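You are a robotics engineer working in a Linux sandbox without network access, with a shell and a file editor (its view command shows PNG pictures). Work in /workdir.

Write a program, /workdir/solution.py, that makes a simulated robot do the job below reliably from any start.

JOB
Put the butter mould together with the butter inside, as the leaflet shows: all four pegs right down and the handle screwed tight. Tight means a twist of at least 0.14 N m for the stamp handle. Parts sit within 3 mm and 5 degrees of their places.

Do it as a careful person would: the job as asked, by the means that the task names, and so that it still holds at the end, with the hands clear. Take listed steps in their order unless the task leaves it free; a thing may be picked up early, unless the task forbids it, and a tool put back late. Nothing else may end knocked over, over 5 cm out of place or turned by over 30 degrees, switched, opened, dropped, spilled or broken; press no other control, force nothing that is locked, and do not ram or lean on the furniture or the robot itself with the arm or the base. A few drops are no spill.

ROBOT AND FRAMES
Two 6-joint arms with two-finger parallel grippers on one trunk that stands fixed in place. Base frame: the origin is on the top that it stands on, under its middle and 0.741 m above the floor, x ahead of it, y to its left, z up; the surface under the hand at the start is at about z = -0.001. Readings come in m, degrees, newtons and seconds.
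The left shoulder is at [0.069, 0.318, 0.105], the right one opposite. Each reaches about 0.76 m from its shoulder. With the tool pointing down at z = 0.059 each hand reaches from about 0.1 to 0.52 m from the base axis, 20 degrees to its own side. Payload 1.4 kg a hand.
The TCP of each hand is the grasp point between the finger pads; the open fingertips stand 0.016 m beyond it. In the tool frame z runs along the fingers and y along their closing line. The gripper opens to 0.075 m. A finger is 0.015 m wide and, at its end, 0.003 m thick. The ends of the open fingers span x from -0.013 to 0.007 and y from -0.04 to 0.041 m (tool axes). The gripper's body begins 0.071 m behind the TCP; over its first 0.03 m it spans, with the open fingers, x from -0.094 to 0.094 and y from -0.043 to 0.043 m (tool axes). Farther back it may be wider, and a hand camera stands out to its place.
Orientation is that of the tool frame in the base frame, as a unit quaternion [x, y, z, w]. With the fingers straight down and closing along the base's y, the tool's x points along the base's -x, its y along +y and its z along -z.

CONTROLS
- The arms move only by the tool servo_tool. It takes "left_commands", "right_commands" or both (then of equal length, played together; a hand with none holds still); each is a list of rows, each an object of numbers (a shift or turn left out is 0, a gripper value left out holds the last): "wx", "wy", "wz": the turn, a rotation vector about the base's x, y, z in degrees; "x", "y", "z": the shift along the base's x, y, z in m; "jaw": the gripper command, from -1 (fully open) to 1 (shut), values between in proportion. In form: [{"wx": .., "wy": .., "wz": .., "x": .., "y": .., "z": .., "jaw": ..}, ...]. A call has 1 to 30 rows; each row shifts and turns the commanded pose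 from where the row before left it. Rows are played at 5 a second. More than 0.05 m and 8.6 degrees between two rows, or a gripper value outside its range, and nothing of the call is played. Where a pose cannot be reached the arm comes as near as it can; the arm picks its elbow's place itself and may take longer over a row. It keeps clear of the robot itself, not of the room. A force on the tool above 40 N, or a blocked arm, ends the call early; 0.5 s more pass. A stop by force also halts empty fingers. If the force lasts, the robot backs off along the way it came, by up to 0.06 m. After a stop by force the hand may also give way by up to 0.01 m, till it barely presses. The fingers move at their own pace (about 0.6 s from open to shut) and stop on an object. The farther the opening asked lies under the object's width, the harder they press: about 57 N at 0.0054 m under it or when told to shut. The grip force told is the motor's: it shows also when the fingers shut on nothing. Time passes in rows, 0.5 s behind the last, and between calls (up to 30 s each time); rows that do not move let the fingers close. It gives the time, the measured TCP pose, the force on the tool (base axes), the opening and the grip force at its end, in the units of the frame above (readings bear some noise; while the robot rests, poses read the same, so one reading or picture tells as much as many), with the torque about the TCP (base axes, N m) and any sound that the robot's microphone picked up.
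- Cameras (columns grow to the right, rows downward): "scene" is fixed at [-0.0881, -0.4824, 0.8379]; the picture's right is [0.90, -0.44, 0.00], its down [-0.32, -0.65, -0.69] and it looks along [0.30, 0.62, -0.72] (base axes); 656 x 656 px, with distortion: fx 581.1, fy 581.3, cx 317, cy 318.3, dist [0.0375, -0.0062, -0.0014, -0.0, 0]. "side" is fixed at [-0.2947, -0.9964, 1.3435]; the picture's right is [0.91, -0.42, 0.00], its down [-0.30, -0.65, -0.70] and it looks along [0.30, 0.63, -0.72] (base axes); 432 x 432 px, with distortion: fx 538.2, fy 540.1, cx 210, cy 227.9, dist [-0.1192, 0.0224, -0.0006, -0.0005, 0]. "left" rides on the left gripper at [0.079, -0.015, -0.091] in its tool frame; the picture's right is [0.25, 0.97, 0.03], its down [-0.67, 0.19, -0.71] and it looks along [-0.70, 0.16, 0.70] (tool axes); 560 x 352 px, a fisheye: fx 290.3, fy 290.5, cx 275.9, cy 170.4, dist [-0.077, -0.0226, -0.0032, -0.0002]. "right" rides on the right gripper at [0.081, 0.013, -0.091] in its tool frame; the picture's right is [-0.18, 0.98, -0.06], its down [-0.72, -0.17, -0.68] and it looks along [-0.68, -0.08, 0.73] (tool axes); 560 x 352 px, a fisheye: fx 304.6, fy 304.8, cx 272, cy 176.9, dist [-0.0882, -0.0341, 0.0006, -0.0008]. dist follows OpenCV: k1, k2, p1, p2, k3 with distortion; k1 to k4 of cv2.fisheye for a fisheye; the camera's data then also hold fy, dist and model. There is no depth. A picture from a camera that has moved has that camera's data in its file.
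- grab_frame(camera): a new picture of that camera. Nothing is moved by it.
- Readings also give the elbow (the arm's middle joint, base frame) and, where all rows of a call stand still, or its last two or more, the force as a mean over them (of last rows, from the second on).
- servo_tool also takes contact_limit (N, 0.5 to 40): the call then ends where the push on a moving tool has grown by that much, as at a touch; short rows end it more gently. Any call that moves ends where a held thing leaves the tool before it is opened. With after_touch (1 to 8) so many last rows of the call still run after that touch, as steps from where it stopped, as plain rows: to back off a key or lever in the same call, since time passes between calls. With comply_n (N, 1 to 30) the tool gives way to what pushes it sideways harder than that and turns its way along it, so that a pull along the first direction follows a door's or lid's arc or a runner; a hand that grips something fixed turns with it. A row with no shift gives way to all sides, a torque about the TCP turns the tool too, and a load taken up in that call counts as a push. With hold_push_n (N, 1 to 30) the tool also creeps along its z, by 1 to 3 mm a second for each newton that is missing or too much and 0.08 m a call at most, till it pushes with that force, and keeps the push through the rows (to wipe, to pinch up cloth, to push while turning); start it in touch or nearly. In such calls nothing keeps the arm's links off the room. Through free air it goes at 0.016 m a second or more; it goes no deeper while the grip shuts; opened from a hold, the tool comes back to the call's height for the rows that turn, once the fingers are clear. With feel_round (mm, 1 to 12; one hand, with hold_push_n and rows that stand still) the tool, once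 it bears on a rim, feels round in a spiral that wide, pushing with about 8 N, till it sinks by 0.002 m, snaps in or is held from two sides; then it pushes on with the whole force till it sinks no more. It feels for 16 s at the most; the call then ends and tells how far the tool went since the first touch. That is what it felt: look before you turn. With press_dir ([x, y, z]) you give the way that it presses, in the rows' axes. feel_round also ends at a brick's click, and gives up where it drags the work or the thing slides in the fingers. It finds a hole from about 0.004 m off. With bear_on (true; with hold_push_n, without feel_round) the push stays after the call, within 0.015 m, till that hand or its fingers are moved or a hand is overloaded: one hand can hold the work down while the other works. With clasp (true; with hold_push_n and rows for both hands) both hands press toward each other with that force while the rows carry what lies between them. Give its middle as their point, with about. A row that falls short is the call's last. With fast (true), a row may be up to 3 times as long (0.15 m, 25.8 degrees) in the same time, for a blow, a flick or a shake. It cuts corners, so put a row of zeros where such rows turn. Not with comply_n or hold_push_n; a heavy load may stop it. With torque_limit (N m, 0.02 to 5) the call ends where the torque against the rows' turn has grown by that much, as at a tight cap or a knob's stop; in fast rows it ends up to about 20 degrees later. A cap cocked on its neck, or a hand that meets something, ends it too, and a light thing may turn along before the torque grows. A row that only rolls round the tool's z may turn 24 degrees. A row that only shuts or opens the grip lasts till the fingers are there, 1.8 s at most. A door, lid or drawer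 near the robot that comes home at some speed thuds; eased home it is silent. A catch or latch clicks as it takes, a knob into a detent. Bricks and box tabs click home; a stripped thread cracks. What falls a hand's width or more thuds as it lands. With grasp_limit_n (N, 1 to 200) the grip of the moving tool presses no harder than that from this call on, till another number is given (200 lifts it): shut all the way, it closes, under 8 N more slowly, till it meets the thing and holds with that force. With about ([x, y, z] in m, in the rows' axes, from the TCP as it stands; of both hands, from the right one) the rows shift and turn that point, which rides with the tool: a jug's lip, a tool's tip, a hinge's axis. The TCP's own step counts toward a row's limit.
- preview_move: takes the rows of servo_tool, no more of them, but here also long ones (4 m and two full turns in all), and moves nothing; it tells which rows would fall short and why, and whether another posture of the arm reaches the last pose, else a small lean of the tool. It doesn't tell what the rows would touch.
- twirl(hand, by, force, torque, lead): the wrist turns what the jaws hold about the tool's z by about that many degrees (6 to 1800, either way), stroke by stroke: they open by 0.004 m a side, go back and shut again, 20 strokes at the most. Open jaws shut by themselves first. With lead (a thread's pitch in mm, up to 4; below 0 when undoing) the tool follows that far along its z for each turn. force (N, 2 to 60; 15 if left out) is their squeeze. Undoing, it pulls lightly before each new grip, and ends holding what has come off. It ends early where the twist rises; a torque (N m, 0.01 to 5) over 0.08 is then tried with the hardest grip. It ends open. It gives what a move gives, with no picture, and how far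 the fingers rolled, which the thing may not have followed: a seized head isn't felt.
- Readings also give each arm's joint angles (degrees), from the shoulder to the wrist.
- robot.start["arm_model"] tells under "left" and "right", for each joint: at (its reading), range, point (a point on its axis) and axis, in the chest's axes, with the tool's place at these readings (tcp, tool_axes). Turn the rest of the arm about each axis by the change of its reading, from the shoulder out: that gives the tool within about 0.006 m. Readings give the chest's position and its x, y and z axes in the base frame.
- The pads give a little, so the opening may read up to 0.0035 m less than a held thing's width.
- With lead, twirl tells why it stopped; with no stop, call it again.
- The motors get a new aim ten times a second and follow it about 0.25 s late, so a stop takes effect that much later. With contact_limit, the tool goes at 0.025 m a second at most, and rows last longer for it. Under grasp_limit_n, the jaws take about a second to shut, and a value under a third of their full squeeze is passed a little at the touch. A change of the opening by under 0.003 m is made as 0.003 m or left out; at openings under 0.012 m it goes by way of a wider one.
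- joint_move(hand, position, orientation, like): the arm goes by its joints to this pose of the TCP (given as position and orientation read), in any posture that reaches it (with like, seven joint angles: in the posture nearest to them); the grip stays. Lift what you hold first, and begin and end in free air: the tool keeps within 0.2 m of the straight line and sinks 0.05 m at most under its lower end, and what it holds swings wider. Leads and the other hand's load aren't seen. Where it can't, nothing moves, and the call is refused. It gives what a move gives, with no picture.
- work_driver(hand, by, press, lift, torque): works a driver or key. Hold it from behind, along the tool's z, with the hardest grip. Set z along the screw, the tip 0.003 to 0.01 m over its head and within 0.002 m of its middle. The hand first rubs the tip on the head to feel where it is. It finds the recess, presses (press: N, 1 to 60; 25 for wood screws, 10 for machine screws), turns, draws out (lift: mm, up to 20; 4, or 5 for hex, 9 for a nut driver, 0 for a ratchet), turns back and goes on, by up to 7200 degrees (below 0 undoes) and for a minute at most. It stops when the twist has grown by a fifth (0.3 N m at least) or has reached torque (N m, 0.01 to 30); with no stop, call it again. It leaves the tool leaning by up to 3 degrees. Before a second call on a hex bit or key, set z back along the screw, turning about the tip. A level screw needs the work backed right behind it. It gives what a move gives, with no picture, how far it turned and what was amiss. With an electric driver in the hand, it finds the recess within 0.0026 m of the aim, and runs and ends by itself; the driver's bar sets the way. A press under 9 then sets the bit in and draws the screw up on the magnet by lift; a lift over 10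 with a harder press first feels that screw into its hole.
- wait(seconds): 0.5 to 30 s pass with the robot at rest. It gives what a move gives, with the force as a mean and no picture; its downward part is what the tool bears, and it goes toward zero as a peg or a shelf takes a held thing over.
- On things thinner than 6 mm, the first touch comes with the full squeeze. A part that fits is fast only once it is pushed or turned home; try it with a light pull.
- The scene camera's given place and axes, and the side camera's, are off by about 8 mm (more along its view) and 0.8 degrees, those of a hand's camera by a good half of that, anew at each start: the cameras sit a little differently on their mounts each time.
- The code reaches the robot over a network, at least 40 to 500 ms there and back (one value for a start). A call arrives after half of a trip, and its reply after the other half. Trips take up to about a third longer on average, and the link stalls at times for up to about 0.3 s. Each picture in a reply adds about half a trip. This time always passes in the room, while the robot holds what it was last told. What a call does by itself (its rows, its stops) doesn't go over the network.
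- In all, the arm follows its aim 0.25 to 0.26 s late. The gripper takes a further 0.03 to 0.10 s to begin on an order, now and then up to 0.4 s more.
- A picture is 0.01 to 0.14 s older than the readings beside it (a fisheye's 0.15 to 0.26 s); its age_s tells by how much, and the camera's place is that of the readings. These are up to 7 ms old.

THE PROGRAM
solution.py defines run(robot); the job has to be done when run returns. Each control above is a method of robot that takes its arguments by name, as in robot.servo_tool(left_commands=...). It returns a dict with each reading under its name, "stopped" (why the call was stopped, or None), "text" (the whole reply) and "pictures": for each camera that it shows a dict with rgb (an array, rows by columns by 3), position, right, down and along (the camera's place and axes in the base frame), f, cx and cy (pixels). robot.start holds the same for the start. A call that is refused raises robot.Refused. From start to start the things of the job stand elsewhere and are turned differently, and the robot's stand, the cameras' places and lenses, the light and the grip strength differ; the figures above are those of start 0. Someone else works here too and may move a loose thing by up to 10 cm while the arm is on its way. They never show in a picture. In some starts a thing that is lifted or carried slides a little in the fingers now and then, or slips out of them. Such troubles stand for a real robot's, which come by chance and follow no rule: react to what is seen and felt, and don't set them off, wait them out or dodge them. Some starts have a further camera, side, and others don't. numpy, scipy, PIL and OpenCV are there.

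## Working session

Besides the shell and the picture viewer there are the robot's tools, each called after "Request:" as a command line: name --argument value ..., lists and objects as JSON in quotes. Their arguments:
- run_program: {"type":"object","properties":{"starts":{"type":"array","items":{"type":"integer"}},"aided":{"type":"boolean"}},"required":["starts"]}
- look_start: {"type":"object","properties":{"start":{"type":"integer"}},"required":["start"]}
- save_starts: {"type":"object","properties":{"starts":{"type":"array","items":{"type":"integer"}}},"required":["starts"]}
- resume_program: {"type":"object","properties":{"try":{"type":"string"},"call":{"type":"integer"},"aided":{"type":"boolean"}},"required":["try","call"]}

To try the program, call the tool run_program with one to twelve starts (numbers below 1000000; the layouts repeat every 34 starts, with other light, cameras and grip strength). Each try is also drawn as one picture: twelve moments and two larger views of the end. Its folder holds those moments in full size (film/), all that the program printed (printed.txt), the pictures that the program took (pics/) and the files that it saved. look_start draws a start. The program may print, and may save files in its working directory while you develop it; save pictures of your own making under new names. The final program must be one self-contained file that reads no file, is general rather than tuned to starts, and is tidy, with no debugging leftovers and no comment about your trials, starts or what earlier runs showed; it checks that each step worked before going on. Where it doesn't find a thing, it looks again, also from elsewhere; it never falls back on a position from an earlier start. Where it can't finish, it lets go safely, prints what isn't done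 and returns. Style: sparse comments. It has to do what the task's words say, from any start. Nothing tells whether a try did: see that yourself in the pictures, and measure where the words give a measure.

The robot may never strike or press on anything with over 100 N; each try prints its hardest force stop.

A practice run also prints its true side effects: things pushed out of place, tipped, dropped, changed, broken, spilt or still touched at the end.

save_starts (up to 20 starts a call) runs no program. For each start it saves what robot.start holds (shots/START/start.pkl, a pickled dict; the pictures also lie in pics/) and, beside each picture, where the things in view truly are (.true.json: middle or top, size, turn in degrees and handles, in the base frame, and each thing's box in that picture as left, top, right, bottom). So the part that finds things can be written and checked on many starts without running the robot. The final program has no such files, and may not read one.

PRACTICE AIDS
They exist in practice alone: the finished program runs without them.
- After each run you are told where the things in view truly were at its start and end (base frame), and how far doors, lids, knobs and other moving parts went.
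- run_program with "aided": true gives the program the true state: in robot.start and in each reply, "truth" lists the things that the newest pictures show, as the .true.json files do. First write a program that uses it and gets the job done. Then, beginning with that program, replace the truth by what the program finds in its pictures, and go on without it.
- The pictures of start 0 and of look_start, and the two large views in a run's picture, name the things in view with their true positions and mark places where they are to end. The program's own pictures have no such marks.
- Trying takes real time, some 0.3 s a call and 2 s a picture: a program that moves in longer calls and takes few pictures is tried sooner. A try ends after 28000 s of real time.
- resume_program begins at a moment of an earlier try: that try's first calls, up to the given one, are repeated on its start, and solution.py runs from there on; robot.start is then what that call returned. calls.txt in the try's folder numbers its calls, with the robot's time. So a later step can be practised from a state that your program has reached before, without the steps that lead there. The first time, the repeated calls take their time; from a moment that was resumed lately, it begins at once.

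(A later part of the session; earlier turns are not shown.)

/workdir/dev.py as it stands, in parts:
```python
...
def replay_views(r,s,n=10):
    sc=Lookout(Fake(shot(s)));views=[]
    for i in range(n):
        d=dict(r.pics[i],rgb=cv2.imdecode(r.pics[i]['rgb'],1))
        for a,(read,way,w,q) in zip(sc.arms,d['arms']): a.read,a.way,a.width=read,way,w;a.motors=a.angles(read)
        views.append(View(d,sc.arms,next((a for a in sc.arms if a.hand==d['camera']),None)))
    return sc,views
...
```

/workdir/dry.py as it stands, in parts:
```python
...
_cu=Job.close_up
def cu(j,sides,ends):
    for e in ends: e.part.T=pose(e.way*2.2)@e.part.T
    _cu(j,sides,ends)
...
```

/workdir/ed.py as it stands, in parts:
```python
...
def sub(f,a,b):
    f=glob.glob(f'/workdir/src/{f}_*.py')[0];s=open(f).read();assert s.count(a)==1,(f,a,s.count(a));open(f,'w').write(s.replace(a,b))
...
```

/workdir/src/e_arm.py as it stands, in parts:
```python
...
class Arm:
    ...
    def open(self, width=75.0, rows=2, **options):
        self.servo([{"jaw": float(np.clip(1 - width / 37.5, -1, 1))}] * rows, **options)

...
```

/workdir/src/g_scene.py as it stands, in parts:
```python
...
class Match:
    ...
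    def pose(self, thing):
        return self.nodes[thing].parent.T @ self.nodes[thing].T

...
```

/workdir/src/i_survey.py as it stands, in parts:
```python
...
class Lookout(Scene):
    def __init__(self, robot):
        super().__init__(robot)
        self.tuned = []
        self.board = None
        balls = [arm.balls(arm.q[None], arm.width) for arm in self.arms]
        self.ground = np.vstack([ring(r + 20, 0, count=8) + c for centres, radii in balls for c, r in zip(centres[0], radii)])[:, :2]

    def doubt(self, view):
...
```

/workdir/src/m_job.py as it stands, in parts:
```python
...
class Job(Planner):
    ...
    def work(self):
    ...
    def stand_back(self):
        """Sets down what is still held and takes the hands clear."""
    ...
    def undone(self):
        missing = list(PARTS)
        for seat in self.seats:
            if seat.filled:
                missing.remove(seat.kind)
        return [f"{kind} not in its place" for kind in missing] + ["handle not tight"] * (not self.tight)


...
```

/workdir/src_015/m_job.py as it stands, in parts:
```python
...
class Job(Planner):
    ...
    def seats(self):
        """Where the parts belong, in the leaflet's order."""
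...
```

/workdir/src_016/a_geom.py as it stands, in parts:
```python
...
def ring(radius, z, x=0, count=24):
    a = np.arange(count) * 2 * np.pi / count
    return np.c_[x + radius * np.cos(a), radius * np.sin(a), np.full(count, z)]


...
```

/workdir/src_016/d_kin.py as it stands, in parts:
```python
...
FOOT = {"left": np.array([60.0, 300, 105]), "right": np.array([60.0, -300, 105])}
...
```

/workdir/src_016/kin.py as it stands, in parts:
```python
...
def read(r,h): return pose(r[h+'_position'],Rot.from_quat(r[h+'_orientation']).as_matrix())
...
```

```bash
cd /workdir && cat src/a_geom.py src/b_shapes.py src/d_kin.py
```

```text
"""Assembles the butter mould. Lengths are in mm and angles in degrees unless named otherwise."""
import contextlib
import itertools

import cv2
import numpy as np
from scipy.optimize import least_squares
from scipy.spatial import ConvexHull
from scipy.spatial.transform import Rotation

X, Y, Z = np.eye(3)
RAD = np.pi / 180
HANDS = ("left", "right")


# ---------------------------------------------------------------- geometry

def rot(v):
    return cv2.Rodrigues(np.asarray(v, float) * RAD)[0]


def rotvec(R):
    return Rotation.from_matrix(R).as_rotvec() / RAD


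def pose(p=(0, 0, 0), R=None):
    T = np.eye(4)
    T[:3, 3] = p
    if R is not None:
        T[:3, :3] = R
    return T


def turn(v):
    return pose(R=rot(v))


def flat(x, y, z, yaw):
    return pose((x, y, z), rot(Z * yaw))


def inv(T):
    return pose(-T[:3, 3] @ T[:3, :3], T[:3, :3].T)


def apply(T, points):
    return np.asarray(points, float) @ T[:3, :3].T + T[:3, 3]


def twist(d):
    return pose(d[:3], rot(d[3:]))


def offset(A, B):
    """Shift and turn that lead from pose A to pose B, in the axes of A."""
    D = inv(A) @ B
    return np.r_[D[:3, 3], rotvec(D[:3, :3])]


def norm(v):
    return np.linalg.norm(v, axis=-1)


def unit(v):
    return v / np.maximum(norm(v), 1e-12)[..., None]


def heading(v):
    return np.arctan2(v[1], v[0]) / RAD


def angle(a, b):
    return np.arccos(np.clip(unit(a) @ unit(b), -1, 1)) / RAD


class Solid:
    """Convex hull of some points, with its face planes and its edges."""

    def __init__(self, points, paint=None):
        self.points = points = np.asarray(points, float)
        self.paint = paint
        hull = ConvexHull(points)
        self.planes = np.unique(hull.equations.round(6), axis=0)
        ends, sides = [], []
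        for i, around in enumerate(hull.neighbors):
            for k, j in enumerate(around):
                if i < j and hull.equations[i, :3] @ hull.equations[j, :3] < 1 - 1e-7:
                    ends.append(np.delete(hull.simplices[i], k))
                    sides.append(hull.equations[[i, j], :3])
        self.ends, self.sides = np.array(ends), np.array(sides)
        self.centre = (points.min(0) + points.max(0)) / 2
        self.radius = norm(points - self.centre).max()

    def distance(self, points):
        return (points @ self.planes[:, :3].T + self.planes[:, 3]).max(-1)

    def hides(self, eye, points, grow):
        rays = points - eye
        hidden = norm(np.cross(unit(rays), self.centre - eye)) < self.radius + max(grow, 0)
        if hidden.any():
            slope = rays[hidden] @ self.planes[:, :3].T + 1e-12
            t = (grow - self.planes[:, :3] @ eye - self.planes[:, 3]) / slope
            enter = np.where(slope < 0, t, 0).max(1).clip(0)
            hidden[hidden] = enter < np.where(slope > 0, t, 1).min(1).clip(None, 1)
        return hidden


def box(x, y, z, paint=None):
    x, y = [(-a, a) if np.isscalar(a) else a for a in (x, y)]
    return Solid(list(itertools.product(x, y, z)), paint)


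def ring(radius, z, x=0, count=24):
    a = np.arange(count) * 2 * np.pi / count
    return np.c_[x + radius * np.cos(a), radius * np.sin(a), np.full(count, z)]


def lathe(profile, paint=None):
    return Solid(np.vstack([ring(r, z) for r, z in profile]), paint)


class Shape:
    """A rigid thing: convex solids, and marks (closed outlines drawn on upward faces)."""

    def __init__(self, solids, marks=()):
        self.solids = solids
        self.ends = np.vstack([s.points[s.ends] for s in solids]
                              + [np.stack([m, np.roll(m, 1, 0)], 1) for m in marks])
        self.sides = np.vstack([s.sides for s in solids] + [np.tile(Z, (len(m), 2, 1)) for m in marks])
        bend = (self.sides[:, 0] * self.sides[:, 1]).sum(1)
        self.mark = bend > 1 - 1e-9
        self.sharp = (bend < 0.5) | self.mark
        self.points = np.vstack([s.points for s in solids])
        self.centre = (self.points.min(0) + self.points.max(0)) / 2
        self.radius = norm(self.points - self.centre).max()
        rim = np.vstack([self.points, self.ends.mean(1)])
        self.outposts = rim[np.unique((rim / 12).round(), axis=0, return_index=True)[1]]

    def distance(self, points):
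        return np.min([s.distance(points) for s in self.solids], 0)

    def gap(self, points):
        """Like distance, but closer to the truth round corners."""
        boxes = [norm(points - points.clip(s.points.min(0), s.points.max(0))) for s in self.solids]
        planes = [s.distance(points) for s in self.solids]
        return np.where(np.greater(planes, 0), np.maximum(boxes, planes), planes).min(0)

    def hides(self, eye, points, grow):
        return np.any([s.hides(eye, points, grow) for s in self.solids], 0)

    def edges(self, eye, step):
        """Points on the edges seen from eye, step radians apart: place, normal, whether on an outline."""
        a, b = self.ends[:, 0], self.ends[:, 1]
        front = np.einsum("eki,ei->ek", self.sides, eye - a) > 0
        outline = front[:, 0] != front[:, 1]
        span = norm(unit(a - eye) - unit(b - eye)) * (outline | front[:, 0] & self.sharp)
        total = np.cumsum(span)
        at = np.arange(step / 2, total[-1], step)
        e = np.searchsorted(total, at)
        points = b[e] + (a - b)[e] * ((total[e] - at) / span[e])[:, None]
        u, v = self.sides[e, 0], self.sides[e, 1]
        normals = unit(np.cross(points - eye, (b - a)[e]))
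        normals *= np.where((normals * (u + v)).sum(1) < 0, -1, 1)[:, None]
        past = unit(u - v) * 0.3
        seam = np.minimum(self.distance(points + past), self.distance(points - past)) < -0.01
        keep = ~seam & ~self.hides(eye, points, -0.05)
        return points[keep], normals[keep], outline[e][keep], e[keep]


class Picture:
    def __init__(self, data):
        self.rgb = np.asarray(data["rgb"], np.uint8)
        axes = Rotation.from_matrix(np.c_[data["right"], data["down"], data["along"]]).as_matrix()
        self.pose = pose(np.asarray(data["position"]) * 1000, axes)
        self.f = data["f"]
        self.scale = np.array([data["f"], data.get("fy", data["f"])])
        self.middle = np.array([data["cx"], data["cy"]])
        self.dist = np.asarray(data.get("dist", np.zeros(5)), float)
        self.fisheye = data.get("model") == "fisheye"
        self.smooth = cv2.GaussianBlur(self.rgb.astype(np.float32), (0, 0), 0.6)

    def project(self, points):
        """Pixels of points in the camera's axes, and which of them lie in the picture."""
        x, y, z = np.moveaxis(points, -1, 0)
        r = np.hypot(x, y) + 1e-9
        theta = np.arctan2(r, z)
        k = self.dist
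        if self.fisheye:
            s = theta * np.polyval([*k[::-1], 1], np.minimum(theta, 1.15) ** 2) / r
            u, v = x * s, y * s
        else:
            x, y = x / np.maximum(z, 1e-6), y / np.maximum(z, 1e-6)
            r2 = np.minimum(x * x + y * y, 4)
            s = 1 + r2 * (k[0] + r2 * (k[1] + r2 * k[4]))
            u = x * s + 2 * k[2] * x * y + k[3] * (r2 + 2 * x * x)
            v = y * s + 2 * k[3] * x * y + k[2] * (r2 + 2 * y * y)
        uv = np.stack([u, v], -1) * self.scale + self.middle
        size = np.array(self.rgb.shape[1::-1])
        inside = (theta < 1.08) & (uv > 1).all(-1) & (uv < size - 2).all(-1)
        if self.fisheye:
            inside &= norm(uv - self.middle) < 0.49 * size[0]
        return uv, inside

    def sample(self, image, points):
        uv, inside = self.project(points)
        values = cv2.remap(image, uv.astype(np.float32), None, cv2.INTER_LINEAR, borderMode=cv2.BORDER_REPLICATE)
        return values, inside


# ---------------------------------------------------------------- the things' shapes

def finger(side):
    def section(z, back, inner, outer):
        return [(x, side * y, z) for x in (5.7, back) for y in (inner, outer)]

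    kink = section(-11.1, -29.7, 0.92, 7.62)
    return Shape([Solid(section(15.15, 5.5, -0.6, 2.7) + section(12.95, -7.5, -0.47, 3.11) + kink),
                  Solid(kink + section(-48.5, -64.4, 3.1, 23.2) + section(-64, -78.7, 4.0, 23.2))])


def tenon(side):
    return Solid([(side * x, y, z) for x, cut in ((55, 0), (84.3, 0), (89, 2.3))
                  for y in (cut - 6.9, 6.9 - cut) for z in (20.2 + cut, 43.9 - cut)], "pale")


def pat(x, y, z, r):
    corner = unit(np.array([v for v in itertools.product((0, 1.0), repeat=3) if max(v)])) * r + (x - r, y - r, z - r)
    return Solid(np.vstack([corner * s + Z * z for s in itertools.product(SIGNS, repeat=3)]), "pale")


def page(x, up, wide, high):
    """Corners of a rectangle on the leaflet."""
    return apply(pose((0, -96, 3), rot(X * 62.1)), [(x + a * wide, up + b * high, 0) for a in SIGNS for b in SIGNS])


SIGNS = (-1, 1)
FINGERS = {side: finger(side) for side in SIGNS}
PAD = np.array([-3.0, 0, 6])
PALM = Shape([box((-94, 8), 66, (-110, -61))])
STAND = Shape([lathe([(52, 0), (52, 38), (34, 80)]), Solid(np.vstack([ring(28, 70), ring(36, 600, -190)]))]
              + [Solid(pat(48, 122, 48, 47).points + (60, s * 300, -19)) for s in SIGNS])
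PLATES = ("long side", "end piece")
SLOTS = (("end piece", -78, 6), ("end piece", -26, 6), ("long side", 26, 7), ("long side", 78, 7))
SHAPES = {
    "board": Shape([box(129.6, 74.6, (4.8, 20), "pale"), box(54.7, 28.4, (20, 30), "pale")]
                   + [box(50, (s * 45, s * 53.8), (20, 31.5), "pale") for s in SIGNS]),
    "rack": Shape([box(60, 99.5, (1, 9.8), "dark")]
                  + [box(49.7, (y + s * (t + 0.2), y + s * (t + 8)), (9.8, 21.5), "dark")
                     for _, y, t in SLOTS for s in SIGNS]),
    "peg holder": Shape([box(90, 25, (1, 35.7), "pale")]),
    "long side": Shape([box(55, 6.9, (0.2, 63.8), "pale"), tenon(1), tenon(-1)],
                       [ring(3.5, 43.9, s * 75.6) for s in SIGNS]),
    "end piece": Shape([box(62, 6, z, "red") for z in ((0.2, 19.3), (45, 64))]
                       + [box(x, 6, (19.3, 45), "red") for x in (28.7, (44.3, 62), (-62, -44.3))]),
    "peg": Shape([lathe([(6.9, 30), (6.9, 64.9), (4.9, 68)], "dark"), lathe([(1.9, 0), (3.3, 5), (3.3, 30)], "dark")]),
    "butter": Shape([pat(51.9, 26, 22, 5.5)]),
    "stamp": Shape([box(53.5, 27.8, (0.5, 14.7), "red"), lathe([(5.9, 14.7), (5.9, 27.3), (4.5, 31.8)], "pale")]),
    "handle": Shape([lathe([(13.9, 0), (13.8, 3), (10.9, 17.6)], "pale"),
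                     lathe([(10.9, 17.6), (16.3, 27.7), (17.1, 37.3), (15.1, 46), (9, 50.4)], "pale")]),
    "tile": Shape([box(70, 42, (1, 8), "white")]),
    "leaflet": Shape([Solid(np.vstack([page(0, 151.5, 210, 151.5) + Y * y for y in (0, 3)]), "paper")]),
    "jar": Shape([lathe([(55.5, 0), (55.5, 121)], "paper"), lathe([(57, 121), (57, 137)], "brown")]),
}
PRINTS = [page(*picture) for picture in ((-152, 220, 32, 16), (-52, 222, 28, 22), (48, 218, 32, 20), (-150, 122, 34, 22),
                                         (-52, 132, 28, 22), (45, 112, 32, 14), (-100, 50, 38, 26), (101, 48, 58, 34))]


# ---------------------------------------------------------------- the arms' kinematics
# Joints, alike for both arms: swing, shoulder, elbow, wrist pitch, wrist lean, roll. At zero the tool points down.

DOWN = np.diag([-1.0, 1.0, -1.0])
FOOT = {"left": np.array([60.0, 300, 105]), "right": np.array([60.0, -300, 105])}
AXES = np.array([Z, Y, Y, Y, X, Z])
LINKS = np.array([[20, 0, 0], [0, 0, 264], [245, 0, 60], [0, 0, -74], [0, 0, 0], [-44, 0, -166.3]])
MASSES = np.array([0, 1.3, 1.0, 0.45, 0.35, 0.8])
LOW = np.array([-140, -80, -69, -176, -86, -116.0])
HIGH = np.array([140, 116, 83, -3.5, 86, 116.0])


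def spin(axis, degrees):
    K = np.cross(np.eye(3), axis)
    a = np.asarray(degrees)[..., None, None] * RAD
    return np.eye(3) + np.sin(a) * K + (1 - np.cos(a)) * (K @ K)


def skeleton(hand, q):
    """The poses of the links' far ends, for any array of joint angles."""
    R, p = np.eye(3), FOOT[hand]
    links = np.zeros(q.shape + (4, 4))
    for i in range(6):
        R = R @ spin(AXES[i], q[..., i])
        p = p + R @ LINKS[i]
        links[..., i, :3, :3], links[..., i, :3, 3], links[..., i, 3, 3] = R, p, 1
    return links


def forward(hand, q):
    return skeleton(hand, q)[..., 5, :, :] @ pose(R=DOWN)


def joint_lines(hand, q):
    """Each joint's place and axis, and the middle of the link that it carries."""
    links = skeleton(hand, q)
    spans, axes = [np.einsum("...ij,...j->...i", links[..., :3, :3], v) for v in (LINKS, AXES)]
    return links[..., :3, 3] - spans, axes, links[..., :3, 3] - spans / 2


def weight_torques(hand, q):
    places, axes, middles = joint_lines(hand, q)
    beyond = np.triu(np.tile(MASSES, (6, 1)))
    moment = beyond @ middles - beyond.sum(1)[:, None] * places
    return (np.cross(moment, -9.81e-3 * Z) * axes).sum(-1)


def inverse(hand, T):
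    R = T[..., :3, :3] @ DOWN
    wrist = T[..., :3, 3] - R @ LINKS[5] - FOOT[hand]
    swing = np.arctan2(wrist[..., 1], wrist[..., 0])
    R = spin(Z, -swing / RAD) @ R
    pitch = np.arctan2(R[..., 0, 2], R[..., 2, 2])
    lean = -np.arcsin(R[..., 1, 2].clip(-1, 1))
    roll = np.arctan2(R[..., 1, 0], R[..., 1, 1])
    out = norm(wrist[..., :2]) - LINKS[3, 2] * np.sin(pitch) - LINKS[0, 0]
    up = wrist[..., 2] - LINKS[3, 2] * np.cos(pitch)
    a, b, c = norm(LINKS[1]), norm(LINKS[2]), np.hypot(out, up)
    shoulder = np.arctan2(out, up) - np.arccos(np.clip((a * a + c * c - b * b) / (2 * a * c), -1, 1))
    elbow = np.arccos(np.clip((c * c - a * a - b * b) / (2 * a * b), -1, 1)) - np.arctan2(LINKS[2, 0], LINKS[2, 2])
    return np.stack([swing, shoulder, elbow, pitch - shoulder - elbow, lean, roll], -1) / RAD
```

```bash
cd /workdir && cat t39.py dry.py dryall.sh dev.py ed.py; ls; ls runs 2>/dev/null | tail -20
```

```text
from dev import *
np.set_printoptions(precision=0)
ims=[];lab=[]
for name in sys.argv[1:]:
    r=Run(name);s=int(name.split('start')[1]);sc0=Lookout(Fake(shot(s)))
    for c,d in sc0.robot.start['pictures'].items(): sc0.note_table(View(d,sc0.arms,next((a for a in sc0.arms if a.hand==c),None)))
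    sc,views=replay_views(r,s,min(9,len(r.pics)));sc.ground,sc.walls=sc0.ground,sc0.walls;o=[]
    def room(a,q): C,R=a.balls(q[None],75);return int((sc.inland(C[0,:-2])-R[:-2]).min())
    for i in range(8):
        a=sc.arms[i//4];o.append(room(a,TUCKED+a.outward*np.array([(-65,-25,15,55)[i%4],0,0,0,30,-90])))
        if len(views)>8: sc.note_table(views[i])
        if i%4==3: o.append([room(a,TUCKED+a.outward*np.array([w,0,0,0,0,0])) for w in (65,35,5)])
    print(s,*o)
    im=np.zeros((180,180,3),np.uint8)
    for x,y in sc.ground: cv2.circle(im,(int(90-y/10),int(130-x/10)),0,(0,200,0))
    for f in FOOT.values(): cv2.circle(im,(int(90-f[1]/10),int(130-f[0]/10)),30,(255,0,0))
    ims.append(im);lab.append(s)
mont(ims,7,'pics/m.png',1,flip=False,labels=lab)
"""dry.py starts: runs the job's logic with a kinematic stand-in robot and no vision"""
exec(open("/workdir/dev.py").read())
import time,traceback
V='-v' in sys.argv;LOG=[]
def log(*a):
    if V and a[0] not in('look',): print(*a)
    if a[0]=='PLAN' and (float(a[3].split()[3])>5 or not isinstance(a[4],str)): LOG.append('%s:%s%s(%s)%s'%(a[1][0],a[2][0].upper(),a[3].split()[1],a[3].split()[3],'' if isinstance(a[4],str) else '>T'))
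    if a[0]=='STROKE' and (a[2]<28 or a[3]): LOG.append('S%s%d/%d'%(a[1][0],a[2],a[3]))
    if a[0] in('LOST','TROUBLE'): LOG.append(a[0]+' '+str(a[1]))
def checkpoint(*a): pass
def resumed(*a): return False
def fit(*a,**k): pass
Match.support=lambda s,*t:.9
Match.colour=lambda s,*t:.9
class Bot:
    Refused=ValueError
    def __init__(s,start):
        s.start=start;s.r={k:v for k,v in start.items()};s.r.update(stopped=None,text='');s.n=s.p=s.strokes=0
        s.c={h:readT(start,h) for h in HANDS};s.err={h:ERROR_MEAN+np.array([.8,.8,.9,5.5,3,5])*np.where(np.arange(6)==3,float(os.environ.get('WR',-1)),np.random.uniform(-1,1,size=(7,6)))*(np.arange(7)==0)[:,None] for h in HANDS};s.sh={h:reading_shift(h,s.err[h]) for h in HANDS};s.q={h:inverse(h,pose(-s.sh[h])@s.c[h]) for h in HANDS}
    def grab_frame(s,camera): s.p+=1;return s.start
    def servo_tool(s,**k):
        s.n+=1;s.r=dict(s.r,stopped=None,text='')
        for h in HANDS:
            for r in k.get(h+'_commands',[]):
                d=np.array([r.get(a,0) for a in('x','y','z','wx','wy','wz')]);assert norm(d[:3])<.05 and norm(d[3:])<8.6
                s.c[h]=pose(s.c[h][:3,3]+d[:3]*1000,rot(d[3:])@s.c[h][:3,:3]);u=inverse(h,s.c[h])
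                if u[3]>-2 or u[2]<-74: LOG.append('LIMIT %.0f %.0f'%(u[2]//10*10,u[3]))
                c=inverse(h,pose(-s.sh[h])@s.c[h]);A=s.job.arms[HANDS.index(h)];c=c-A.strain(Z*A.load)
                s.q[h]=np.clip(s.q[h],c-LAG,c+LAG);T=pose(s.sh[h])@forward(h,s.q[h])
                s.r[h+'_position']=T[:3,3]/1000;s.r[h+'_orientation']=Rotation.from_matrix(T[:3,:3]).as_quat()
                if 'jaw' in r:
                    w=37.5*(1-r['jaw']);s.r[h+'_torque']=[0,0,.5 if k.get('grasp_limit_n')==40 else .05]
                    if w==0:
                        a=s.job.arms[HANDS.index(h)];P=apply(a.world(),PAD+np.arange(-38,38,.5)[:,None]*Y+3*Z)
                        w=max((t.shape.distance(apply(inv(t.world()),P))<.3).sum()*.5 for t in s.job.things)
                        H=[t for t in s.job.things if t.kind=='handle'][0];H.T=pose(-Z*2*(k.get('grasp_limit_n')==18))@H.T
                    s.r[h+'_width']=w/1000;s.r[h+'_grasp_force']=5
        return s.r
def setup(job,s):
    tt=true_things(truth(s));z=[T for n,T,_ in tt if n=='board'][0][2,3]
    job.things=[Thing(n,pose(-Z*z)@T@(turn(Z*90) if n=='handle' else pose())) for n,T,_ in tt]
    job.things.sort(key=lambda t:(t.kind=='handle',t.kind=='stamp'));job.board=next(t for t in job.things if t.kind=='board');job.tuned=job.arms
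    for a in job.arms: a.errors=job.robot.err[a.hand];a.note(a.reply)
    for a in job.arms: a.follow([TUCKED+a.q*(1,0,0,0,0,1)])
_cu=Job.close_up
def cu(j,sides,ends):
    for e in ends: e.part.T=pose(e.way*2.2)@e.part.T
    _cu(j,sides,ends)
Job.close_up=cu
if __name__=='__main__':
  for s in [int(a) for a in sys.argv[1:] if a[0]!='-']:
    if not truth(s): continue
    np.random.seed(s+int(os.environ.get('SEED',0)));bot=Bot(shot(s));job=bot.job=Job(bot);Job.survey=lambda j:setup(j,s);t0=time.time();LOG.clear()
    try: job.work();job.stand_back()
    except Trouble as e: LOG.append('TROUBLE '+str(e)+str([f.name+':'+str(f.lineno) for f in traceback.extract_tb(e.__traceback__)][-3:]))
    print(s,*dict.fromkeys(LOG),'calls',bot.n,'pics',bot.p,'%.0fs'%(time.time()-t0),flush=True)
export OPENBLAS_NUM_THREADS=1; (python3 dry.py $(seq 0 2 33) > d0.txt 2>&1 & python3 dry.py $(seq 1 2 33) > d1.txt 2>&1; wait); sort -n d0.txt d1.txt | sed "s/'<module>:[0-9]*', //; s/calls//; s/pics [0-9]*//" | cut -c1-200
import pickle,sys,os,glob,json
exec(open('/workdir/src/a_geom.py').read())
from mont import mont
np.set_printoptions(precision=2,suppress=True,linewidth=170)
def rays(pic,uv):
    K=np.array([[pic.scale[0],0,pic.middle[0]],[0,pic.scale[1],pic.middle[1]],[0,0,1]])
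    uv=np.asarray(uv,float).reshape(-1,1,2)
    p=(cv2.fisheye.undistortPoints(uv,K,pic.dist) if pic.fisheye else cv2.undistortPoints(uv,K,pic.dist))[:,0]
    return unit(np.c_[p,np.ones(len(p))])
def rectify(pic,T,xr,yr,res):
    "T: plane pose in camera"
    xs=np.arange(xr[0],xr[1],res);ys=np.arange(yr[1],yr[0],-res)
    G=np.stack([*np.meshgrid(xs,ys),np.zeros((len(ys),len(xs)))],-1)
    uv,ok=pic.project(apply(T,G))
    return cv2.remap(pic.rgb,uv.astype(np.float32),None,cv2.INTER_CUBIC)
def ticks(im,xr,yr,res,step=5):
    im=im.copy()
    for x in range(int(np.ceil(xr[0]/step))*step,int(xr[1]),step):
        for y in range(int(np.ceil(yr[0]/step))*step,int(yr[1]),step):
            u,v=int(round((x-xr[0])/res)),int(round((yr[1]-y)/res))
            cv2.circle(im,(u,v),1,(0,255,255) if x%(2*step)==0 and y%(2*step)==0 else (0,90,255),-1)
            if x%(2*step)==0: cv2.putText(im,str(x),(u-8,10),0,.35,(255,255,255))
            if y%(2*step)==0: cv2.putText(im,str(y),(0,v+4),0,.35,(255,255,255))
    return im
def readT(r,h): return pose(np.array(r[h+'_position'])*1000,Rotation.from_quat(r[h+'_orientation']).as_matrix())
exec(open('/workdir/src/c_fit.py').read())
def draw(pic,nodes,scale=2,step=3):
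    im=cv2.resize(pic.rgb,None,fx=scale,fy=scale,interpolation=cv2.INTER_CUBIC)
    for n in nodes:
        if n.shape:
            P,_,o,_=trace(pic,n,nodes,step)
            for (u,v),k in zip(pic.project(P)[0],o):
                cv2.circle(im,(int(((u+.5)*scale-.5)*16),int(((v+.5)*scale-.5)*16)),10,(0,0,255) if not n.traced else (255,0,255) if k else (0,255,255),-1,cv2.LINE_AA,4)
    return im
def load(run): return pickle.load(open(f'runs/{run}/log.pkl','rb'))[0]
def tpose(e,name,i=0):
    t=[t for t in e['truth'] if t['name']==name][i]
    return flat(t['centre'][0]*1000,t['centre'][1]*1000,t['foot_top_z'][0]*1000,t['yaw'])
import scipy.sparse as sp, scipy.sparse.linalg as spl
_S=Shape.__init__
def _init(self,solids,marks=()):
    _S(self,solids,marks);self.allp=np.vstack([self.points,*marks])
Shape.__init__=_init
def pfit(scenes,build,par,sig,reaches=(5,3,3,3),verbose=True):
    """scenes: (picture,nodes); node.name selects the shape from build(par). Shared Node objects share poses. 'bias' px: shift of edges toward the dark side"""
    par0=dict(par);keys=[k for k in par if sig.get(k,3)>0]
    free=[]
    for _,ns in scenes:
        free+=[n for n in ns if n.spread is not None and not any(n is m for m in free)]
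    col={id(n):len(keys)+1+6*i for i,n in enumerate(free)};N=len(keys)+1+6*len(free)
    for reach in reaches:
        S=build(par);dS={}
        for k in keys:
            S2=build({**par,k:par[k]+.01})
            for nm in S: dS.setdefault(nm,[]).append((S2[nm].allp-S[nm].allp)/.01)
        dS={k:np.array(v) for k,v in dS.items()}
        idx={nm:norm(S[nm].ends[:,:,None]-S[nm].allp).argmin(-1) for nm in S}
        Js=[];PL=[];W=[]
        for pic,ns in scenes:
            for n in ns:
                if getattr(n,'name',None) in S: n.shape=S[n.name]
            for n in ns:
                if not(n.shape and n.traced): continue
                P,Nn,o,e=trace(pic,n,ns)
                if len(P)<2: continue
                pl,w=find_edges(pic,P,Nn,reach);pull=Nn*(pic.f/norm(P))[:,None]
                J=np.zeros((len(P),N),np.float32)
                v=pic.sample(pic.smooth,unit(P)[:,None]+np.array([-2,2.])[:,None]*Nn[:,None]/pic.f)[0].mean(-1)
                J[:,len(keys)]=(v[:,0]-v[:,1])/(v[:,0]+v[:,1]+10)
                for a in n.chain():
                    if a.spread is not None:
                        T=a.seen();c=col[id(a)];J[:,c:c+3]=pull@T[:3,:3];J[:,c+3:c+6]=np.cross(P-T[:3,3],pull)@T[:3,:3]*RAD
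                if getattr(n,'name',None) in S and keys:
                    T=n.seen();Pl=apply(inv(T),P);a,b=n.shape.ends[e,0],n.shape.ends[e,1];t=(norm(Pl-a)/norm(b-a))[:,None]
                    ii=idx[n.name][e];D=dS[n.name][:,ii[:,0]]*(1-t)+dS[n.name][:,ii[:,1]]*t
                    J[:,:len(keys)]=np.einsum('kni,ni->nk',D,pull@T[:3,:3])
                Js.append(sp.csr_matrix(J));PL.append(pl);W.append(w*np.where(o,1,.6)[:,None])
        J=sp.vstack(Js).astype(float);PL=np.vstack(PL);W=np.vstack(W)
        st=np.r_[[sig.get(k,3) for k in keys],sig.get('bias',1),np.concatenate([n.spread for n in free])]**-2.
        home=np.r_[[par0[k]-par[k] for k in keys],0,np.concatenate([offset(n.T,n.prior) for n in free])]
        d=np.zeros(N)
        for width in np.geomspace(reach/2,max(reach/6,.6),6):
            miss=PL-(J@d)[:,None];sh=W*np.exp(-.5*(miss/width)**2);sh/=sh.sum(1,keepdims=True)+.15
            tr=sh.sum(1)/(1+width**2);aim=(sh*PL).sum(1)/(sh.sum(1)+1e-9)
            H=(J.T@J.multiply(tr[:,None])).toarray()+np.diag(st);d=np.linalg.solve(H,J.T@(tr*aim)+st*home)
        for i,k in enumerate(keys): par[k]+=d[i]
        for n in free: n.T=n.T@twist(d[col[id(n)]:col[id(n)]+6])
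        if verbose: print('reach',reach,'n',len(aim),'share %.2f rms %.2f bias %.2f'%(sh.sum(1).mean(),np.sqrt((tr*(aim-J@d)**2).sum()/tr.sum()),d[len(keys)]))
    err=np.sqrt(np.diag(np.linalg.inv(H)))
    if verbose: print(', '.join(f'{k}={par[k]:.2f}({err[i]:.2f})' for i,k in enumerate(keys)))
    return par
def named(name,*a,**k):
    n=Node(*a,**k);n.name=name;return n
exec(open('/workdir/src/b_shapes.py').read())
BOARD=SHAPES["board"]
def gripper0(tool,w,traced=False):
    return [Node(tool,pose(),PALM,traced=False)]+[Node(tool,pose(Y*s*w/2),FINGERS[s],traced=traced,margin=0 if traced else 1.5) for s in(-1,1)]
def mount(L,h):
    E=[e for e in L if e['tag']=='jaw' and e['cam']==h]
    A=[inv(Picture(e['pic']).pose)@readT(e['r'],h) for e in L if e['cam']==h]
    T=A[0]@twist(np.median([offset(A[0],a) for a in A],0))
    t=Node(None,T,spread=(4,.25));sc=[(Picture(e['pic']),[t]+gripper0(t,e['r'][h+'_width']*1000,True)) for e in E]
    fit(*sc[-1],reaches=(30,20,10,5));pfit(sc,lambda p:{},{},{'bias':.01},verbose=False)
    return T,t.T
exec(open('/workdir/src/d_kin.py').read())
def canon(j,h):
    m=1 if h=='left' else -1
    return np.array([-m*j[0],j[1],j[3]-90,j[4]-90,m*(j[5]-90),m*j[6]])
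NAMES={'mould board':'board','slotted holder':'rack','butter block':'butter','butter stamp':'stamp','stamp handle':'handle','butter tile':'tile','stoneware jar':'jar'}
def shot(s): return pickle.load(open(f'/workdir/shots/{s}/start.pkl','rb'))
from lay import truth
def true_things(tr):
    out=[]
    for t in tr:
        n=NAMES.get(t['name'],t['name'])
        if n not in SHAPES: continue
        T=flat(t['centre'][0]*1000,t['centre'][1]*1000,t['foot_top_z'][0]*1000,t['yaw'])
        if n=='handle' and t['tilt']>45: T=flat(*np.array(t['centre'])*1000,t['yaw'])@turn(X*85)@pose(-Z*25.5)
        out.append((n,T,t['tilt']))
    return out
for f in ('e_arm','g_scene','h_search'): exec(open(f'/workdir/src/{f}.py').read())
class Fake:
    def __init__(s,start): s.start=start
class Run:
    def __init__(s,name):
        s.dir=glob.glob(f'/workdir/runs/{name}')[0];s.__dict__.update(pickle.load(open(s.dir+'/log.pkl','rb')))
    def pic(s,i):
        d=s.pics[i];return Picture(dict(d,rgb=cv2.imdecode(d['rgb'],1)))
    def nodes(s,k,after=True):
        m=s.matches[k];tool=Node(None,inv(m['mount']));w=Node(Node(tool,m['slack'] if after else pose()),inv(m['tool']));ns=[]
        for kind,p,T0,T1,tr,sp,su,ct in m['things']: ns.append(named(kind,None,T1 if after else T0,SHAPES[kind],traced=tr))
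        for n,t in zip(ns,m['things']): n.parent=w if t[1]==-1 else tool if t[1]==-2 else ns[t[1]]
        return s.pic(m['pic']),ns+(gripper(tool,m['width']) if m['width'] is not None else [])
def log(*a): pass
def error(*a): return ""
for f in sorted(glob.glob('/workdir/src/[i-y]_*.py')): exec(open(f).read())
def replay_views(r,s,n=10):
    sc=Lookout(Fake(shot(s)));views=[]
    for i in range(n):
        d=dict(r.pics[i],rgb=cv2.imdecode(r.pics[i]['rgb'],1))
        for a,(read,way,w,q) in zip(sc.arms,d['arms']): a.read,a.way,a.width=read,way,w;a.motors=a.angles(read)
        views.append(View(d,sc.arms,next((a for a in sc.arms if a.hand==d['camera']),None)))
    return sc,views
def sub(f,a,b):
    f=glob.glob(f'/workdir/src/{f}_*.py')[0];s=open(f).read();assert s.count(a)==1,(f,a,s.count(a));open(f,'w').write(s.replace(a,b))
class FakeView:
    def __init__(s,r,k):
        m=r.matches[k];s.picture=r.pic(m['pic']);s.arm=Arm.__new__(Arm);s.arm.mount=m['mount'];s.slack=pose();s.T=m['tool'];s.width=m['width'];s.paints=None;s.postures=[]
        s.arm.world=lambda:s.slack@s.T
    def mount(s): return s.arm.mount
    def unslacked(s): return s.T
    def eye(s): return s.slack@s.T@s.arm.mount
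def rebuild(r,k):
    "view, things (at their fitted poses, with their priors), spreads"
    m=r.matches[k];v=FakeView(r,k);ts=[Thing(t[0],t[2]) for t in m['things']];sp={}
    for t,d in zip(ts,m['things']):
        t.parent=None if d[1]==-1 else v.arm if d[1]==-2 else ts[d[1]]
        if t.parent: t.T=d[3]
        if d[4]: sp[t]=d[5]
    return v,ts,sp
def board_truth(r,p,board):
    b=next(u for u in r.pics[p]['truth'] if u['name']=='mould board')
    yaw=b['yaw']+180*round((heading(board.T[:,0])-b['yaw'])/180)
    return flat(b['centre'][0]*1000,b['centre'][1]*1000,b['foot_top_z'][0]*1000,yaw)
def job_at(r,call):
    "a Job as at the last checkpoint before a call"
    s=int(r.dir.split('start')[-1]);job=Job(Fake(shot(s%34)));S=r.states[max(c for c in r.states if c<=call)]
    for a,d in zip(job.arms,S["arms"]): vars(a).update(d);a.note(a.reply)
    job.tuned=[a for a in job.arms if a.hand in S["tuned"]];job.things=[Thing(k,T) for k,T,*_ in S["things"]]
    for t,(_,_,p,more) in zip(job.things,S["things"]):
        vars(t).update(more);t.parent=None if p==-1 else job.arms[HANDS.index(p)] if p in HANDS else job.things[p]
        if p in HANDS: t.parent.held=t
    job.board=next(t for t in job.things if t.kind=="board");return job
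import glob
def sub(f,a,b):
    f=glob.glob(f'/workdir/src/{f}_*.py')[0];s=open(f).read();assert s.count(a)==1,(f,a,s.count(a));open(f,'w').write(s.replace(a,b))
def between(f,a,b,new):
    f=glob.glob(f'/workdir/src/{f}_*.py')[0];s=open(f).read();assert s.count(a)==1,(f,a,s.count(a));i=s.index(a);j=s.index(b,i) if b else len(s);open(f,'w').write(s[:i]+new+s[j:])
build.py
cal.pkl
col.pkl
d0.txt
d1.txt
dev.py
dry.py
dryall.sh
e1.py
e2.py
e3.py
ed.py
edit1.py
edit2.py
edit3.py
edit4.py
edit5.py
edit6.py
edit7.py
edit8.py
hist.py
kin0.py
lay.py
mont.py
mv.py
par.pkl
pics
pk.py
runs
shots
show.py
solution.py
src
src_015
src_016
start0
t1.py
t10.py
t11.py
t12.py
t13.py
t14.py
t14b.py
t15.py
t15b.py
t16.py
t17.py
t18.py
t19.py
t2.py
t20.py
t21.py
t22.py
t23.py
t24.py
t25.py
t26.py
t27.py
t28.py
t29.py
t3.py
t30.py
t31.py
t32.py
t33.py
t34.py
t35.py
t36.py
t37.py
t38.py
t39.py
t4.py
t5.py
t6.py
t7.py
t8.py
t9.py
tr.py
tr2.py
why.py
015_start15
015_start3
015_start4
015_start5
015_start7
015_start8
016_start1
016_start16
016_start17
016_start18
016_start20
016_start22
016_start24
016_start26
016_start29
016_start30
016_start33
016_start6
017_start0
017_start5
```

```bash
cd /workdir && python3 - <<'E'
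from ed import *
sub('i','''        self.ground = np.vstack([ring(r + 20, 0, count=8) + c for centres, radii in balls for c, r in zip(centres[0], radii)])[:, :2]
''','''        rings = [ring(r + 20, 0) + c for centres, radii in balls for c, r in zip(centres[0], radii)]
        self.ground = np.vstack(rings + [ring(125, 0) + foot for foot in FOOT.values()])[:, :2]
''')
s=open('t39.py').read()
s=s.replace("sc,views=replay_views(r,s,min(9,len(r.pics)))","sc,views=replay_views(r,s,min(9,len([p for p in r.pics if 'arms' in p])))")
open('t39.py','w').write(s)
E
python3 t39.py 016_start1 016_start33 016_start17 016_start29 016_start18 016_start20 016_start24 016_start6 015_start15 016_start26 016_start30 016_start22 2>&1 | tail -14
```

```text
1 31 28 39 -76 [-3, 51, 34] 30 29 36 -92 [-63, 53, 36]
33 78 78 38 -78 [-48, 33, 78] 29 24 -106 -200 [-172, -112, 7]
17 76 65 75 27 [78, 78, 71] 78 78 78 6 [37, 78, 78]
29 78 78 78 13 [73, 78, 78] 29 29 24 -105 [-72, 58, 39]
18 78 71 67 78 [78, 78, 74] 39 28 -14 -116 [-87, -22, 29]
20 48 30 31 49 [56, 38, 29] 78 59 55 71 [78, 61, 54]
24 51 31 30 47 [54, 37, 29] 47 30 30 -31 [-2, 37, 29]
6 78 78 78 78 [78, 78, 78] 61 43 5 -114 [-84, -5, 43]
15 30 29 39 -83 [-52, 54, 36] 29 29 5 -111 [-83, 47, 37]
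26 78 78 78 78 [78, 78, 78] 46 30 32 37 [60, 40, 29]
30 78 78 78 78 [78, 78, 78] 78 78 78 78 [78, 78, 78]
22 78 78 78 78 [78, 78, 78] 78 78 78 78 [78, 78, 78]
```

```bash
cd /workdir && python3 - <<'E'
s=open('dry.py').read()
s=s.replace('''def cu(j,sides,ends):
    for e in ends: e.part.T=pose(e.way*2.2)@e.part.T
    _cu(j,sides,ends)''','''def cu(j,end):
    for e in j.seats[2:4]: e.part.T=pose(e.way*2.2)@e.part.T
    return _cu(j,end)''')
s=s.replace("try: job.work();job.stand_back()","try: job.work();job.stand_back();LOG.extend(job.undone())")
open('dry.py','w').write(s)
E
time python3 dry.py 0 2>&1 | tail
```

```text
0 calls 274 pics 97 13s
real	0m14.049s
user	0m14.153s
sys	0m0.204s
```

```bash
cd /workdir && time sh dryall.sh
```

```text
0  274  14s
1 l:L50(9.0) l:L50(11.7) e:L40(10.3) e:L50(10.2) h:L-65(41.3)>T LOST handle Sl23/14 e:L40(9.6) e:L10(6.4)  280  51s
2 h:L75(5.2)  284  12s
3 p:L60(10.7) b:R20(2.8)>T h:L-75(7.1)  314  29s
4 b:L30(6.9)  289  13s
5 e:R10(6.0) h:R60(9.6) Sr29/4  272  13s
7 p:L30(8.3) b:R10(2.0)>T h:L-65(5.7)>T  310  45s
8 b:R10(2.6)>T h:L90(8.0)  292  20s
9 p:R20(5.5) Sl35/4  273  14s
10  295  12s
11 b:R10(4.5)>T Sl34/4  285  21s
12 Sl35/4  283  12s
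13 e:L30(3.8)>T  308  14s
14 h:L-40(4.1)>T Sr35/4  326  77s
15 l:L40(6.6) l:L40(11.8) b:R10(7.2)>T h:L-105(8.3)>T Sl25/14 e:L10(6.6) e:L10(6.5)  288  62s
16 h:L-75(6.0)>T  290  36s
17 l:L50(8.2) l:L60(13.3) e:L40(6.7) h:L95(9.0)>T  282  42s
18  293  12s
19  294  14s
20 b:R10(2.5)>T h:L65(6.1)  272  20s
21 Sl35/4  276  13s
22 p:L30(6.8) p:R20(5.3)  262  14s
23  275  13s
24 l:L-10(8.5) p:L30(6.7) p:L40(13.2) p:L60(11.1)  290  27s
25 b:L40(6.3)>T Sl35/4 e:L10(6.5)  274  19s
26 p:L-40(9.3) p:L60(12.7) h:L-85(6.3)>T Sl35/4  269  35s
27  278  13s
28 b:R10(2.8)>T  313  26s
29 l:L40(6.3) l:L50(5.4)>T LIMIT -80 -14 LIMIT -80 -19  316  17s
30 p:R-30(6.3) b:R10(34.6)>T h:L105(7.0)>T LIMIT -30 -1 LIMIT -30 1 LIMIT -40 1 LIMIT -40 -1 LIMIT -30 -2 Sr34/4 e:R10(6.5)  305  59s
31 e:R-10(6.0) h:R-90(6.9)>T  303  65s
32 b:R10(1.9)>T h:L-60(5.8)  283  26s
33 l:L60(12.4) l:L60(15.2) e:L50(9.9) e:L50(12.9) p:L-20(5.8) h:L130(43.9)>T Sl23/14 e:L10(5.9) e:L40(10.0)  290  28s
real	7m54.621s
user	14m37.853s
sys	0m1.297s
```

```bash
cd /workdir && python3 build.py && cp -r src src_018 && cat hist.py pk.py show.py mv.py build.py | head -90
```

```text
2152 lines
"hist.py RUN: true x of frame parts in the board frame, whenever it changes"
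from dev import *
import re
for name in sys.argv[1:]:
    r=Run(name);last={};txt=open(r.dir+'/dev.txt').read()
    tags={int(p):t for p,t in re.findall(r' p(\d+) m\d+\] (RESULT \w+|pecked|hover|stroke|part|settled)',txt)}
    print('==',name);shown=None
    for i,d in enumerate(r.pics):
        T=d['truth'] or []
        b=next((u for u in T if u['name']=='mould board'),None)
        if not b: continue
        B=flat(b['centre'][0]*1000,b['centre'][1]*1000,b['foot_top_z'][0]*1000,b['yaw'])
        for u in T:
            p=apply(inv(B),np.array(u['centre'])*1000)
            if u['name'] in('long side','end piece') and abs(p[2]-52)<3 and abs(p[0])<70 and abs(p[1])<45:
                k=('s+' if p[1]>0 else 's-') if u['name']=='long side' else ('e+' if p[0]>0 else 'e-')
                last[k]=p[0]-{'e+':61,'e-':-61}.get(k,0)
        now=' '.join(f'{k}{v:5.1f}' for k,v in sorted(last.items()))
        if now!=shown: print(i,now,tags.get(i,''),np.round(B[:2,3]))
        shown=now
"pecks per placing, and the first peck's lateral miss"
import re,glob,sys,numpy as np
np.set_printoptions(precision=1,suppress=True,linewidth=170)
N={};M={}
for d in sorted(glob.glob('runs/'+sys.argv[1])):
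    txt=open(d+'/dev.txt').read()
    for blk in re.split(r'(?=\] PLAN )',txt)[1:]:
        kind=re.match(r'\] PLAN (long side|end piece|\w+)',blk)[1]
        p=re.findall(r'pecked \[(.*?)\]',blk)
        if p: N.setdefault(kind,[]).append((len(p),d.split('start')[1]));M.setdefault(kind,[]).append(np.array(p[0].split(),float))
for k in N:
    m=np.array(M[k]);print(k,len(m),'first ok %.2f'%np.mean([n==1 for n,_ in N[k]]),'rms',np.sqrt((m**2).mean(0)),'z %.1f+-%.1f'%(m[:,2].mean(),m[:,2].std()),' '.join(f'{s}:{n}' for n,s in N[k] if n>1))
"""show.py RUN cols scale [crop=x,y,w,h] ids: mN match after, bN match before, pN plain picture"""
from dev import *
r=Run(sys.argv[1]);k=float(sys.argv[3]);ims=[];crop=None;ids=[]
for a in sys.argv[4:]:
    if a.startswith('crop'): crop=[int(float(v)*k) for v in a[5:].split(',')];continue
    p,ns=(r.pic(int(a[1:])),[]) if a[0]=='p' else r.nodes(int(a[1:]),a[0]=='m')
    im=draw(p,ns,k,4)
    if p.fisheye: im=im[::-1,::-1]
    if crop: im=im[crop[1]:crop[1]+crop[3],crop[0]:crop[0]+crop[2]]
    ims.append(im);ids.append(a)
mont(ims,int(sys.argv[2]),'/workdir/pics/m.png',flip=False,labels=ids)
"mv.py RUN from to: moves"
from dev import *
np.set_printoptions(precision=1)
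r=Run(sys.argv[1])
for m in r.moves:
    if int(sys.argv[2])<=m[2]<=int(sys.argv[3]):
        goal=m[4][-1] if m[0]=='follow' else m[3]+m[4]
        print(m[0][:3],m[1][0],m[2],'ask',goal-m[3],'got',m[5]-m[3],'cmd-q',m[6]-m[5], goal.round() if m[0]=='follow' else '')
"""build.py [final] | [resume RUN CALL] [exp FILE]"""
import sys,glob,pickle
a=sys.argv[1:]
parts=sorted(f for f in glob.glob('/workdir/src/?_*.py'))
if 'final' in a:
    s=''.join(open(f).read() for f in parts if 'z_dev' not in f)
    s=''.join(l for l in s.splitlines(True) if '#DEV' not in l)
else:
    s=''.join(open(f).read() for f in parts)
    if 'resume' in a:
        run,call=a[a.index('resume')+1],int(a[a.index('resume')+2])
        s+=f"RESUME = {pickle.dumps((call,pickle.load(open(f'/workdir/runs/{run}/log.pkl','rb'))['states'][call]))!r}\n"
    if 'exp' in a: s+=open(a[a.index('exp')+1]).read()
compile(s,'solution.py','exec')
open('/workdir/solution.py','w').write(s);print(len(s.splitlines()),'lines')
```

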